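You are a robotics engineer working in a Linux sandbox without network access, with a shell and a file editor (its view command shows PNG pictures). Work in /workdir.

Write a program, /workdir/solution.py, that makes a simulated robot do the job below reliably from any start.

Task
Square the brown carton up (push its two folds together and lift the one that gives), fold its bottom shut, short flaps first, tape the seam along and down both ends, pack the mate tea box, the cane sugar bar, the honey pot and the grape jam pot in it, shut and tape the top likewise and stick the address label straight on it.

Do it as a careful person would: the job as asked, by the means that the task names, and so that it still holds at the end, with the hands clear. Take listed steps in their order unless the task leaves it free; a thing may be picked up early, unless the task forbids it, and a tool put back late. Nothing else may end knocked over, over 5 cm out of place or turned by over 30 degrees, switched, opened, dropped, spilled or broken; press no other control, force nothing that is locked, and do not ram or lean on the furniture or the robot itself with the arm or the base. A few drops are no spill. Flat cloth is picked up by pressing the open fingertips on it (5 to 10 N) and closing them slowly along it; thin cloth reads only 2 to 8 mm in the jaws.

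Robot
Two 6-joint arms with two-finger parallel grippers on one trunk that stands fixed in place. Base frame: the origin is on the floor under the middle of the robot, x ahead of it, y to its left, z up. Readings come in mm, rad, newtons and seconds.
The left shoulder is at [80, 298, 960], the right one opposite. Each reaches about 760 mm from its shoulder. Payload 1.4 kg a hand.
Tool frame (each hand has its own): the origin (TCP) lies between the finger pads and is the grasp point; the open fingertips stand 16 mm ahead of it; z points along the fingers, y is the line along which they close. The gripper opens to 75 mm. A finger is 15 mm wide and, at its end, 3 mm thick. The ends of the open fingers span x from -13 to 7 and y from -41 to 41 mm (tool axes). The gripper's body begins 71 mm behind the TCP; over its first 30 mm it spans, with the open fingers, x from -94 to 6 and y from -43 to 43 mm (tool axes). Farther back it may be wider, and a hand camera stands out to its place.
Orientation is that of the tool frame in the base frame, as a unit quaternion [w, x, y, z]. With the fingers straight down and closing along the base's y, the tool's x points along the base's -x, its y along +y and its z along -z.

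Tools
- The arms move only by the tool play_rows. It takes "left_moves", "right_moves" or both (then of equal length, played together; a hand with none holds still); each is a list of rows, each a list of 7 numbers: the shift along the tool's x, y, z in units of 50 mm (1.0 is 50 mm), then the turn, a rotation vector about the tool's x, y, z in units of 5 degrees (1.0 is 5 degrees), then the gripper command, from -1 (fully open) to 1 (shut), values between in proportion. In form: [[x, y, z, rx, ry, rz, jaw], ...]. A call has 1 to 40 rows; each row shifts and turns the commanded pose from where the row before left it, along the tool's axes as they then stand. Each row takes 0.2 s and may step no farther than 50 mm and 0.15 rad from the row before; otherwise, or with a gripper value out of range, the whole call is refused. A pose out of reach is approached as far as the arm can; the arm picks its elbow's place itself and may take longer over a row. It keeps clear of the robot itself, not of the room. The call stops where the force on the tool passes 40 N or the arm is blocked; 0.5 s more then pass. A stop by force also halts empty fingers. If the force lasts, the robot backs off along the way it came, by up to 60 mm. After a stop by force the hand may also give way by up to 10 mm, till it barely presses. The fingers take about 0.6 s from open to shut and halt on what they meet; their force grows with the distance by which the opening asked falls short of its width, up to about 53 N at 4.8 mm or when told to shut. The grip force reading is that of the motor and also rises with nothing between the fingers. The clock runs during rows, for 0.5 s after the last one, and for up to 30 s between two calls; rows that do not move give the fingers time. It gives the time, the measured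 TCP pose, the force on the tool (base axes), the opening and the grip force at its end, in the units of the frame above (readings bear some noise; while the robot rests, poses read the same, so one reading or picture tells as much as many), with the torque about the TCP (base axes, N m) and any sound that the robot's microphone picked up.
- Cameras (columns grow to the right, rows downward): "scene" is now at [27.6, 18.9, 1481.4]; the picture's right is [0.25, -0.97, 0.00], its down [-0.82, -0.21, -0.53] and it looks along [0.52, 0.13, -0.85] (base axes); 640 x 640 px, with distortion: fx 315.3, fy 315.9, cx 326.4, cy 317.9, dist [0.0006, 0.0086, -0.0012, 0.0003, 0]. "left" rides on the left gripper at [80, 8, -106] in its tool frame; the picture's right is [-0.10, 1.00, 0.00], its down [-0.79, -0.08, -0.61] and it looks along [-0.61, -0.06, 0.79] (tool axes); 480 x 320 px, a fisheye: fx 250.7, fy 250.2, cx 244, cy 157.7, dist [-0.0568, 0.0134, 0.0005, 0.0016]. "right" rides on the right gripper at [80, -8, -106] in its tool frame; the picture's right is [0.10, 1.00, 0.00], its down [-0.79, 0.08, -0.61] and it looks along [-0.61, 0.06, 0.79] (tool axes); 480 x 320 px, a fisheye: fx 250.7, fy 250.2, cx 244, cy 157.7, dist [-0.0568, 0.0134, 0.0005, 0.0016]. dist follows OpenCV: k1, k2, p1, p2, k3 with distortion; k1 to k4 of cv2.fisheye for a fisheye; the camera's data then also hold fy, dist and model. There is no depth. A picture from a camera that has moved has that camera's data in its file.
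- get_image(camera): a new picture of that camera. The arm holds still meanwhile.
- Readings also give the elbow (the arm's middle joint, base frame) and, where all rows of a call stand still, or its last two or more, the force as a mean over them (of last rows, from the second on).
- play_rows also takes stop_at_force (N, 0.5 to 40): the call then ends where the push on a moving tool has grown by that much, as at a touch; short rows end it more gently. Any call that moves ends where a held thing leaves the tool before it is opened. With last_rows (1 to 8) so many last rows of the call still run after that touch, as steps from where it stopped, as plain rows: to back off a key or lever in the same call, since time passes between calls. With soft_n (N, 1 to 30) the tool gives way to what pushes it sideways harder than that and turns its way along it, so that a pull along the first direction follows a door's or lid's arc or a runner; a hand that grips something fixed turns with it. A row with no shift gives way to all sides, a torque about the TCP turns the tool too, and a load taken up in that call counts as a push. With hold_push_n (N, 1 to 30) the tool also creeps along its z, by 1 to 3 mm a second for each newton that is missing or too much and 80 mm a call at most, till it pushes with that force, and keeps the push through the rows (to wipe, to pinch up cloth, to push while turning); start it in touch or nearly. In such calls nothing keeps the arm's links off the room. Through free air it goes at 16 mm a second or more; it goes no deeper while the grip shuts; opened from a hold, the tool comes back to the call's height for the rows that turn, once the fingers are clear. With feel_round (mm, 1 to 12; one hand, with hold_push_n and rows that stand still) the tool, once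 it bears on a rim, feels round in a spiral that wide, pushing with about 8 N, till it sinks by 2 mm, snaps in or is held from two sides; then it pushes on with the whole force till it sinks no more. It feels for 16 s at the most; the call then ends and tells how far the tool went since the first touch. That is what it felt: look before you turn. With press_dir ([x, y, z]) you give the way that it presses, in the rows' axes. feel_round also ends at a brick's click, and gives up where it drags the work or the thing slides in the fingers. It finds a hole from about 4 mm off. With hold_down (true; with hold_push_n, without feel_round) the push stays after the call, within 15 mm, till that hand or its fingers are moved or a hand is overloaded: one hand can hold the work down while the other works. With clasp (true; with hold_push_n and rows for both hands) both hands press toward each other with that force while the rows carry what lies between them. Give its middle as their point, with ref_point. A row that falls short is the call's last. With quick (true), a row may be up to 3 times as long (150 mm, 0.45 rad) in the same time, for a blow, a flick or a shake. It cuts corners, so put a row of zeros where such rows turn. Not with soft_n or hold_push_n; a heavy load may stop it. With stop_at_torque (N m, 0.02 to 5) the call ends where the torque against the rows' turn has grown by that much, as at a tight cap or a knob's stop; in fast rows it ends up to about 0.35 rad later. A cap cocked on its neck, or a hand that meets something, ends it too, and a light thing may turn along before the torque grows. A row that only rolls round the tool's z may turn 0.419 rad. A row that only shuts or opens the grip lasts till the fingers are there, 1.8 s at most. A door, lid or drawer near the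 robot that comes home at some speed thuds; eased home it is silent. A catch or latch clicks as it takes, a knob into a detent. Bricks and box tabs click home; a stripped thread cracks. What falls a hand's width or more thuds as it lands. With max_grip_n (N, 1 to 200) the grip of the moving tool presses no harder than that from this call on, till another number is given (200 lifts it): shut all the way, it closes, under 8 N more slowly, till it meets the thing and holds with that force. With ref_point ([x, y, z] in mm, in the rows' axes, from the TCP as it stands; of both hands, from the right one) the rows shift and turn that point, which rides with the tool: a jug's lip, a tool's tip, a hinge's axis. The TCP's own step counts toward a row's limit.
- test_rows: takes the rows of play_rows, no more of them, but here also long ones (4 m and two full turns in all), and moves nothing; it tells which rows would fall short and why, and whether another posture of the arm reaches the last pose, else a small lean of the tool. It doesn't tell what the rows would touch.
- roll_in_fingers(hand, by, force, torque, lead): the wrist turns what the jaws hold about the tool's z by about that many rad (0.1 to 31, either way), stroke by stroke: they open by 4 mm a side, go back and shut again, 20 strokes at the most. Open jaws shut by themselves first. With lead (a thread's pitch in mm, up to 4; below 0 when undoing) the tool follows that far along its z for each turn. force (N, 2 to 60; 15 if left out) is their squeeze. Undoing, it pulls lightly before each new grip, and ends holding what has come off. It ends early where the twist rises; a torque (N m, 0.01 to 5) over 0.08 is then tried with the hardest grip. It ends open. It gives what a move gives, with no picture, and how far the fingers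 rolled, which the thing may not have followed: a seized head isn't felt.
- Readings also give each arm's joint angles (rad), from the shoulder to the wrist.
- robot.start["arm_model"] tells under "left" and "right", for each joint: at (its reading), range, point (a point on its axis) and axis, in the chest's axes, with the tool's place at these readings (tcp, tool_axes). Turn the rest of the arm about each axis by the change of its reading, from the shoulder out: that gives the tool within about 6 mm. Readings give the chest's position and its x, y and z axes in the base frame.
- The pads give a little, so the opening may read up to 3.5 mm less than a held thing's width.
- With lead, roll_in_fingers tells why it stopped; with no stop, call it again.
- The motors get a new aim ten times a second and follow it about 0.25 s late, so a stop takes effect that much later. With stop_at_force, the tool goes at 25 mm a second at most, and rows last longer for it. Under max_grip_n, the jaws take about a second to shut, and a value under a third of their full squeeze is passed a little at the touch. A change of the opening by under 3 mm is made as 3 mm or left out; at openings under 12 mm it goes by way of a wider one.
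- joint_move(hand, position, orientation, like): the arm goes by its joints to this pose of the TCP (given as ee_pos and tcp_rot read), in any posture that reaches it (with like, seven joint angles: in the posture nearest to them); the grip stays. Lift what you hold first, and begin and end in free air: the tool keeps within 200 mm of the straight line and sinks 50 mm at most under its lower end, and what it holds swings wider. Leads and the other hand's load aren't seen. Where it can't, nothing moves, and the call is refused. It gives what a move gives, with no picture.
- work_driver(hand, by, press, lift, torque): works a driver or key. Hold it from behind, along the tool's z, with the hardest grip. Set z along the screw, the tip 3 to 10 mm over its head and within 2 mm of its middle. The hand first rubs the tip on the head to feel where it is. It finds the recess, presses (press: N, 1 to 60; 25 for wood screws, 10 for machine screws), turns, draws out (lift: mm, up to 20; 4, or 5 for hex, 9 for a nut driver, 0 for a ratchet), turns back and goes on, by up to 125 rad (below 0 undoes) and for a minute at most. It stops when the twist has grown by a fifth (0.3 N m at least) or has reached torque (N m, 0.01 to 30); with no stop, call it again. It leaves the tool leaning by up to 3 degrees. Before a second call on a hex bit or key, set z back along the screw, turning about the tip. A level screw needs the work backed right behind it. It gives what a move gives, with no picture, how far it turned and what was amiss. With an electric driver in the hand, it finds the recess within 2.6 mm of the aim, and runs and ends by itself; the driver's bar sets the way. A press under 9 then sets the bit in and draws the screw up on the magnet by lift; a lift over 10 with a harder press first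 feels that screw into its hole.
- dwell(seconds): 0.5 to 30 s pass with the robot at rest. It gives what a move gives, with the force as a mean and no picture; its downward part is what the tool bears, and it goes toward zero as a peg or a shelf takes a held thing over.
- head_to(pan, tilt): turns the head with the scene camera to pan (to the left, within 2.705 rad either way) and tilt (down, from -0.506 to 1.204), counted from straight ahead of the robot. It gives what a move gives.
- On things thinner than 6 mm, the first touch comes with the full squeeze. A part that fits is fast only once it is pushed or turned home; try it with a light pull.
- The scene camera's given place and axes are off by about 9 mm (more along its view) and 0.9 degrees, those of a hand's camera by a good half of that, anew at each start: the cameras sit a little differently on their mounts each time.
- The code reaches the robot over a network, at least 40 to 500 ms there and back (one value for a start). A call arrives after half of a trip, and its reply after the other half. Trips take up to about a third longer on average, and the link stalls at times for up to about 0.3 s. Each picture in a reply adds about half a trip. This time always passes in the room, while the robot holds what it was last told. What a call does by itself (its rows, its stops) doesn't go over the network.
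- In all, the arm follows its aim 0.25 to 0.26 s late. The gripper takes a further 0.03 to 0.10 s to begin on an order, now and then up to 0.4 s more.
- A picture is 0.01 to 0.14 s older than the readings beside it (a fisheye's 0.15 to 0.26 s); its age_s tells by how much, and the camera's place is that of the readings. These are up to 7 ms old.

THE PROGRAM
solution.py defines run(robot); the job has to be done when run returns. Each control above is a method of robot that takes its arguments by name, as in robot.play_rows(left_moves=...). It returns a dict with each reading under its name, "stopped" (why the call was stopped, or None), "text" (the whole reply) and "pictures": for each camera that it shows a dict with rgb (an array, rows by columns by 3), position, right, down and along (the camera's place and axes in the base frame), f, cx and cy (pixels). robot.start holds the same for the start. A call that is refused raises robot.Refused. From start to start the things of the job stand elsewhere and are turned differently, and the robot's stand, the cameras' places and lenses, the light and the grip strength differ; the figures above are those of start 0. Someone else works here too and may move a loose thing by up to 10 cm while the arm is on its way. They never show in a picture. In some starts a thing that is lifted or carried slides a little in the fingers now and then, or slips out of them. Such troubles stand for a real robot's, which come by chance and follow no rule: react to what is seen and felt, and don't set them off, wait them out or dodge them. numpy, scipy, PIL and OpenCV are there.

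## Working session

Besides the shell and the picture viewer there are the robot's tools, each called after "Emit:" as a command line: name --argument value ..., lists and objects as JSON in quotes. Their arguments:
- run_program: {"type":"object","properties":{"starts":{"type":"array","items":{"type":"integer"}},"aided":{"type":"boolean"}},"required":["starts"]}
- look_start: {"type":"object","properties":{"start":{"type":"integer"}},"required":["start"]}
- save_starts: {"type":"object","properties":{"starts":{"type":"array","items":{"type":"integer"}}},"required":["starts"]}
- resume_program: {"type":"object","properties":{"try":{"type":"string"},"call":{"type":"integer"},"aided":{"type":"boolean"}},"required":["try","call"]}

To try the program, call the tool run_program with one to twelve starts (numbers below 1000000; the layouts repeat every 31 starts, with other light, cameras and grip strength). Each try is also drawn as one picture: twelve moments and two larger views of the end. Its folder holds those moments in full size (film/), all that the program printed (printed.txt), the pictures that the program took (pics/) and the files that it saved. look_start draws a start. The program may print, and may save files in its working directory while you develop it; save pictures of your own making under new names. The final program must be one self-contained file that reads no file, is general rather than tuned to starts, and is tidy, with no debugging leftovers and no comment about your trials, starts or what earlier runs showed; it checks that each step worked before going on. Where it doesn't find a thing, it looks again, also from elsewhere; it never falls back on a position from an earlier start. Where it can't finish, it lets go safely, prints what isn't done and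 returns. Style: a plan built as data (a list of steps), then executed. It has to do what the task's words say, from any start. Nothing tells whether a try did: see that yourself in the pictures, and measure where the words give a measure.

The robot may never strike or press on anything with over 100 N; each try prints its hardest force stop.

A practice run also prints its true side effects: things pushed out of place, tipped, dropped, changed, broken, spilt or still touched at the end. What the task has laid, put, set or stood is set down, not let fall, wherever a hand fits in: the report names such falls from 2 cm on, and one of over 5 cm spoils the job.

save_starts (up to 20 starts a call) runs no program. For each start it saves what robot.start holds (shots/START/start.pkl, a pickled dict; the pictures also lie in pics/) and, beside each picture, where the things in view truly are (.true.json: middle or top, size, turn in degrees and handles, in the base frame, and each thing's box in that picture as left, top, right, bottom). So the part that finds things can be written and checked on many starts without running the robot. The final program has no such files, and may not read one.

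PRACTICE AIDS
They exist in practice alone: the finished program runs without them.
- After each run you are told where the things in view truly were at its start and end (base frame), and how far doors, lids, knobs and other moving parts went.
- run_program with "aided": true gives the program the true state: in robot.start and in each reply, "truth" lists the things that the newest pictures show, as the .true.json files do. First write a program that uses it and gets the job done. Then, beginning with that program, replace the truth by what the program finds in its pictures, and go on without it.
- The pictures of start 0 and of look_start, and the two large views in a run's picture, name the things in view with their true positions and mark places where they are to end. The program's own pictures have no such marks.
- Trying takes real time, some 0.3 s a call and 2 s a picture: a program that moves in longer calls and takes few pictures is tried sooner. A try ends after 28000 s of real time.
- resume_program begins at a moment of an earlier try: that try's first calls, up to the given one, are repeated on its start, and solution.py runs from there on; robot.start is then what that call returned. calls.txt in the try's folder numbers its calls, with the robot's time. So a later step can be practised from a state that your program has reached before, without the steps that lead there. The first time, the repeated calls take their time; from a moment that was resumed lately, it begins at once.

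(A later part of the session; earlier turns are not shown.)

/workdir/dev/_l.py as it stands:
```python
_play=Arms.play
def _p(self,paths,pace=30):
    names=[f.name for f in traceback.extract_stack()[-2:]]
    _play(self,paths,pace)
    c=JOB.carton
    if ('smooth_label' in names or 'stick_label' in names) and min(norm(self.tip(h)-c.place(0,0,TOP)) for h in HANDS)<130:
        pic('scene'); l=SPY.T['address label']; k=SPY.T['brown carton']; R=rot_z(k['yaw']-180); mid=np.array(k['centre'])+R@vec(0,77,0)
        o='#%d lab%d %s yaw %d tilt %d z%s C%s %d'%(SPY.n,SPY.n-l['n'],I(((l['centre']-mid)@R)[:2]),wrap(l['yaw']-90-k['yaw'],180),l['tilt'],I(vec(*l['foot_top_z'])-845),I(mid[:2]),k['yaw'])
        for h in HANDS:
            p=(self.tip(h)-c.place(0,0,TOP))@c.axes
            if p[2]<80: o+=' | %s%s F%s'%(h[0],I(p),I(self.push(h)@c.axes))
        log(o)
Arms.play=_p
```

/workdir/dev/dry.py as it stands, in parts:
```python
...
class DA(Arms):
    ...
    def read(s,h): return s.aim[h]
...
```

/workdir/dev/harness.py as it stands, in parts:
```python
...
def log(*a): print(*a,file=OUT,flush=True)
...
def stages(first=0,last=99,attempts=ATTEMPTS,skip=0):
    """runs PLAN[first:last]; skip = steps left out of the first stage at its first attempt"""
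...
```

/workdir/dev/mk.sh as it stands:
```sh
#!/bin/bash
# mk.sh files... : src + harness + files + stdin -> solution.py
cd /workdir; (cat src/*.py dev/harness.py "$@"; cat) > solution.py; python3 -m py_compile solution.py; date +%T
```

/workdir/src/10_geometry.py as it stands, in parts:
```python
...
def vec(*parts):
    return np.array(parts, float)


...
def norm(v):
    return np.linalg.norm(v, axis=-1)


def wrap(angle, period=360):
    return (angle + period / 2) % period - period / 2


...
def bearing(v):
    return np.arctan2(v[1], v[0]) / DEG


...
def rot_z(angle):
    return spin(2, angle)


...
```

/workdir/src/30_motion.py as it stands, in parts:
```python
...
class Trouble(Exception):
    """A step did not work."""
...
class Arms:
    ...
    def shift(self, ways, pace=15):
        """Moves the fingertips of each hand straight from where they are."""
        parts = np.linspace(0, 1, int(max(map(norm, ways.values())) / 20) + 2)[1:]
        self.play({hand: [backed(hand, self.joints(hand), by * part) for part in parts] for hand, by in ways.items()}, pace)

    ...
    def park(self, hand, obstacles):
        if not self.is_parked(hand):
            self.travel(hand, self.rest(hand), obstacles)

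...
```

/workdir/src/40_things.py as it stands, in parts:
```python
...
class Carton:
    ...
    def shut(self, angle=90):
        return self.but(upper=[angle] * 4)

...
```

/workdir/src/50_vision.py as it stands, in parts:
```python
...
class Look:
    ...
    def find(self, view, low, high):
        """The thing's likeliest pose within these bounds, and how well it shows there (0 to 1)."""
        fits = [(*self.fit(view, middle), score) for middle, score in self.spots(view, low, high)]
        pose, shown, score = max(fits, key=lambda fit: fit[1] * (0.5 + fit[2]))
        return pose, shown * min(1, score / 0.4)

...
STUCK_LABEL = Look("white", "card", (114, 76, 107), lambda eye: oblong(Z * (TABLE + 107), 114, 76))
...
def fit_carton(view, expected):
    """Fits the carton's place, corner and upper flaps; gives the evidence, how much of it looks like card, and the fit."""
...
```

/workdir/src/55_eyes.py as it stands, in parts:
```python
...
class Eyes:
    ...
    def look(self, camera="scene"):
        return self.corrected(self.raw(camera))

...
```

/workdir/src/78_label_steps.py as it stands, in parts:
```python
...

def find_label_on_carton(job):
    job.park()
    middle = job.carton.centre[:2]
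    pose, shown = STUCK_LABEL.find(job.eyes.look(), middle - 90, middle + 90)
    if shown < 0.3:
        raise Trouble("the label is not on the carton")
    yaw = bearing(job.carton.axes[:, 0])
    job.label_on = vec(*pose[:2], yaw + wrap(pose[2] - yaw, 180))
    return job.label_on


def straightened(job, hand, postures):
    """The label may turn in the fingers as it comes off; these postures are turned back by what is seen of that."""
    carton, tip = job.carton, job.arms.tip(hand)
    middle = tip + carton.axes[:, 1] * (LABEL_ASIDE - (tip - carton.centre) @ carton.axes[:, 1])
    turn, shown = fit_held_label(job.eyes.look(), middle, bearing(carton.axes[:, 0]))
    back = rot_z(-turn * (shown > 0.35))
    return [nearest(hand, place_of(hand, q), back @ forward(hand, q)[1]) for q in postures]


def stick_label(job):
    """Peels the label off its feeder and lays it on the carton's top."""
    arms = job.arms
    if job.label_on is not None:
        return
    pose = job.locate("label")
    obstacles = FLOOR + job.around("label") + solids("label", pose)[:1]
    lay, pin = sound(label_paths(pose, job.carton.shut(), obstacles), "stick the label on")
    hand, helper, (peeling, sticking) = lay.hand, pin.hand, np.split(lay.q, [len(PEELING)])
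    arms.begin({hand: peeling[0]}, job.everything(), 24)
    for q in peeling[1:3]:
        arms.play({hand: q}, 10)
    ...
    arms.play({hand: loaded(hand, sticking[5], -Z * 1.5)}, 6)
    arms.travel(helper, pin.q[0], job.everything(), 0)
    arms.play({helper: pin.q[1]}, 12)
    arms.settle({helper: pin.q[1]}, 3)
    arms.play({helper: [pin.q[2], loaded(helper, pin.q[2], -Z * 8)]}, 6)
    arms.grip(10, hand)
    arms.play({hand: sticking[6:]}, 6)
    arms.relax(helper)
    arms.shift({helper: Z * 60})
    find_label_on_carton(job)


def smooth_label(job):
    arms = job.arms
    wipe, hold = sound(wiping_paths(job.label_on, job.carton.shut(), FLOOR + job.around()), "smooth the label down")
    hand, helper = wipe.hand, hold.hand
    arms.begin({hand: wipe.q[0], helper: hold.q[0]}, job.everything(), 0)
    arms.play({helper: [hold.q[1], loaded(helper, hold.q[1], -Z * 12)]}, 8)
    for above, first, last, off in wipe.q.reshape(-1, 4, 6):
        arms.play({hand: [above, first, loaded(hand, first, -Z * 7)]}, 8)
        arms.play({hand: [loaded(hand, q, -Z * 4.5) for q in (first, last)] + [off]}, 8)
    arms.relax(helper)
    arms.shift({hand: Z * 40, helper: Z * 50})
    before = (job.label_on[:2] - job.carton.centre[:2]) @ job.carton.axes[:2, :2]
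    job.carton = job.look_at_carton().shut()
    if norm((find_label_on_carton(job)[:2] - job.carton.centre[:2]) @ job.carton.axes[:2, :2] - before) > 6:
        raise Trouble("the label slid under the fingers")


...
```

```bash
cd /workdir; python3 - <<'E'
def sub(f,a,b):
    s=open(f).read(); assert s.count(a)==1,(f,a,s.count(a)); open(f,'w').write(s.replace(a,b))
l='src/78_label_steps.py'
s=open(l).read()
a=s.index('def find_label_on_carton'); b=s.index('def straightened')
s=s[:a]+'''def find_label_on_carton(job):
    """Notes the label's pose, and gives its place on the carton's top."""
    job.park()
    view = job.eyes.look()
    carton = job.carton = fit_carton(view, job.carton)[2].shut()
    pose, shown = STUCK_LABEL.find(view, carton.centre[:2] - 90, carton.centre[:2] + 90)
    if shown < 0.3:
        raise Trouble("the label is not on the carton")
    yaw = bearing(carton.axes[:, 0])
    job.label_on = vec(*pose[:2], yaw + wrap(pose[2] - yaw, 180))
    return (pose[:2] - carton.centre[:2]) @ carton.axes[:2, :2]


'''+s[b:]
a=s.index('    before = (job.label_on[:2]'); b=s.index('        raise Trouble("the label slid')
s=s[:a]+'    if norm(find_label_on_carton(job) - before) > 6:\n'+s[b:]
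open(l,'w').write(s)
sub(l,'''    arms.shift({helper: Z * 60})
    find_label_on_carton(job)
''','''    arms.shift({helper: Z * 60})
    find_label_on_carton(job)
''')
sub(l,'''    arms = job.arms
    wipe, hold =''','''    arms, before = job.arms, find_label_on_carton(job)
    wipe, hold =''')
sub(l,'back = rot_z(-turn * (shown > 0.35))','back = rot_z(-turn * (shown > 0.35 and abs(turn) > 3))')
E
cat src/78_label_steps.py | sed -n 14,75p; cd dev; cat dry.py | head -70
```

```text
    return (pose[:2] - carton.centre[:2]) @ carton.axes[:2, :2]


def straightened(job, hand, postures):
    """The label may turn in the fingers as it comes off; these postures are turned back by what is seen of that."""
    carton, tip = job.carton, job.arms.tip(hand)
    middle = tip + carton.axes[:, 1] * (LABEL_ASIDE - (tip - carton.centre) @ carton.axes[:, 1])
    turn, shown = fit_held_label(job.eyes.look(), middle, bearing(carton.axes[:, 0]))
    back = rot_z(-turn * (shown > 0.35 and abs(turn) > 3))
    return [nearest(hand, place_of(hand, q), back @ forward(hand, q)[1]) for q in postures]


def stick_label(job):
    """Peels the label off its feeder and lays it on the carton's top."""
    arms = job.arms
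    if job.label_on is not None:
        return
    pose = job.locate("label")
    obstacles = FLOOR + job.around("label") + solids("label", pose)[:1]
    lay, pin = sound(label_paths(pose, job.carton.shut(), obstacles), "stick the label on")
    hand, helper, (peeling, sticking) = lay.hand, pin.hand, np.split(lay.q, [len(PEELING)])
    arms.begin({hand: peeling[0]}, job.everything(), 24)
    for q in peeling[1:3]:
        arms.play({hand: q}, 10)
        arms.settle({hand: q})
    arms.grip(0, hand)
    arms.play({hand: peeling[3:]}, 8)
    arms.travel(hand, sticking[0], job.everything(), pace=25, trailing=DROOPING_LABEL)
    arms.play({hand: sticking[1]}, 8)
    arms.settle({hand: sticking[1]})
    sticking = straightened(job, hand, sticking)
    for q in sticking[1:6]:
        arms.play({hand: q}, 8)
        arms.settle({hand: q})
    arms.play({hand: loaded(hand, sticking[5], -Z * 1.5)}, 6)
    arms.travel(helper, pin.q[0], job.everything(), 0)
    arms.play({helper: pin.q[1]}, 12)
    arms.settle({helper: pin.q[1]}, 3)
    arms.play({helper: [pin.q[2], loaded(helper, pin.q[2], -Z * 8)]}, 6)
    arms.grip(10, hand)
    arms.play({hand: sticking[6:]}, 6)
    arms.relax(helper)
    arms.shift({helper: Z * 60})
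    find_label_on_carton(job)


def smooth_label(job):
    arms, before = job.arms, find_label_on_carton(job)
    wipe, hold = sound(wiping_paths(job.label_on, job.carton.shut(), FLOOR + job.around()), "smooth the label down")
    hand, helper = wipe.hand, hold.hand
    arms.begin({hand: wipe.q[0], helper: hold.q[0]}, job.everything(), 0)
    arms.play({helper: [hold.q[1], loaded(helper, hold.q[1], -Z * 12)]}, 8)
    for above, first, last, off in wipe.q.reshape(-1, 4, 6):
        arms.play({hand: [above, first, loaded(hand, first, -Z * 7)]}, 8)
        arms.play({hand: [loaded(hand, q, -Z * 4.5) for q in (first, last)] + [off]}, 8)
    arms.relax(helper)
    arms.shift({hand: Z * 40, helper: Z * 50})
    if norm(find_label_on_carton(job) - before) > 6:
        raise Trouble("the label slid under the fingers")


def check_label(job):
import lib
from lib import *
import sys,traceback,os
from multiprocessing import Pool
from top import topview,sheet
G=vars(lib); OUT=[]; W={'w':2.5}
G['loaded']=lambda hand,q,*a,**k:q+1e-4
_sound=sound
def snd(plan,what): OUT.append('%s:%.0f'%(''.join(w[:4] for w in what.split() if w!='the')[:9],plan[0])); return _sound(plan,what)
G['sound']=snd
class DA(Arms):
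    def __init__(s):
        s.aim={h:parked(h) for h in HANDS}; s.asked=dict.fromkeys(HANDS,75); s.load=dict.fromkeys(HANDS); s.adrift=dict.fromkeys(HANDS,False); s.reply={'stopped':None}; s.n=0; s.heard=''
    def call(s,*a,**k): s.n+=1; return s.reply
    def read(s,h): return s.aim[h]
    def opening(s,h): return s.asked[h] or W['w']
    def travel(s,hand,goal,obs,opening=None,pace=45,trailing=None):
        ex=s.extra(hand) if trailing is None else trailing
        q0=s.joints(hand); o=obs+[s.balls(OTHER[hand])]; w=max(s.opening(hand),s.asked[hand] if opening is None else opening)
        r=np.vstack([q0,route(hand,q0,goal,w,o,ex)]); g=clearance(hand,np.linspace(r[:-1],r[1:],12).reshape(-1,6),w,o,ex); e=clearance(hand,r[[0,-1]],w,o,ex)
        if g.min()<min(3,e.min()-3) or e.min()<-3: OUT.append('ROUTE(%s %s %.0f %.0f %.0f)'%(CUR[0],hand[0],e[0],g.min(),e[1]))
        if opening is not None: s.asked[hand]=opening
        s.play({hand:r[1:]},pace)
class DE:
    def carton(s,g): return g[0]
CUR=['']
Job.locate=lambda s,n:(s.park(),s.poses[n])[1]
Job.confirm=lambda *a:None
GunGrip.is_held=Held.is_held=lambda *a:True
def sq(job):
    paths,states=snd(squaring_paths(job.carton,job.around()),'square'); job.arms.begin({h:p.q[0] for h,p in paths.items()},job.everything(),0); job.carton=states[-1]
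G["tape_shows"]=lambda *a:True
DE.look=lambda *a:None
G['sight_gun']=lambda job,q:job.arms.travel('right',q,job.everything())
G['find_label_on_carton']=lambda job:(setattr(job,'label_on',vec(*job.carton.place(0,LABEL_ASIDE)[:2],bearing(job.carton.axes[:,0]))),job.label_on)[1]
_to=Roller.to
def to(s,x,z,pitch,push=vec(0,0,0)):
    s.arms.heard='snap' if x<-END and pitch>44 and z<10 else 'rip'; _to(s,x,z,pitch,push)
Roller.to=to
def f(i):
    OUT.clear(); j=Job(DA(),DE()); j.carton,j.poses=layout(i); j.table=table(i); t=time.time(); cs=[j.carton]; P=None
    try:
        for what,steps in PLAN[1:STOP]:
            for st in steps:
                n=CUR[0]=getattr(st,'__name__','pack'); (sq if n=='square_up' else st)(j)
                if n=='clear_away': P=dict(j.poses)
                if n in('shift_flat','true_up','set_on_bottom'): cs.append(j.carton)
    except Trouble as e: pickle.dump((j.poses,vars(j.carton),j.table),open(f'/tmp/fail_{i}.pkl','wb')); OUT.append('FAIL '+n+' '+str(e))
    except Exception: OUT.append(traceback.format_exc()[-600:])
    o=[x for x in OUT if VERB or not (x.split(':')[-1].isdigit() and int(x.split(':')[-1])<6)]
    return '%2d n%d t%.0f '%(i,j.arms.n,time.time()-t)+' '.join(o),topview(P or j.poses,cs,j.table[0],title=str(i))
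STOP=int(os.environ.get('STOP',99)); VERB=os.environ.get('V')
if __name__=='__main__':
    ims=[]
    with Pool(2) as p:
        for o,im in p.imap(f,[int(a) for a in sys.argv[1:]] or range(31)): print(o,flush=True); ims.append(im)
    sheet(ims,5)
```

```bash
cd /workdir/dev; python3 - <<'E'
s=open('dry.py').read()
s=s.replace("s.n=0; s.heard=''","s.n=0; s.heard=''; s.pressed={}; s.leeway=46")
s=s.replace("job.label_on)[1]\n","vec(0,28))[1]\nG['straightened']=lambda job,h,p:p\n")
open('dry.py','w').write(s)
E
OMP_NUM_THREADS=1 timeout 560 python3 dry.py 2 4 7 15 19 5 29 28 12 17 2>&1 | cut -c1-200
```

```text
 2 n417 t34 sticlabeo:6 ROUTE(stick_label l -4 -4 49)
 4 n437 t39 
 7 n417 t34 
15 n417 t34 
19 n432 t33 
 5 n402 t31 
29 n417 t33 truecartu:6
28 n433 t34 
12 n432 t33 
17 n432 t32 
```

```bash
cd /workdir; cat >> dev/_l.py <<'E'
_fh=fit_held_label
def fit_held_label(*a):
    r=_fh(*a); log('#%d HELD %.1f %.2f'%(SPY.n,*r)); return r
E
dev/mk.sh dev/_l.py <<'EOF'
def main(a): stages()
EOF
```

```text
22:07:37
```

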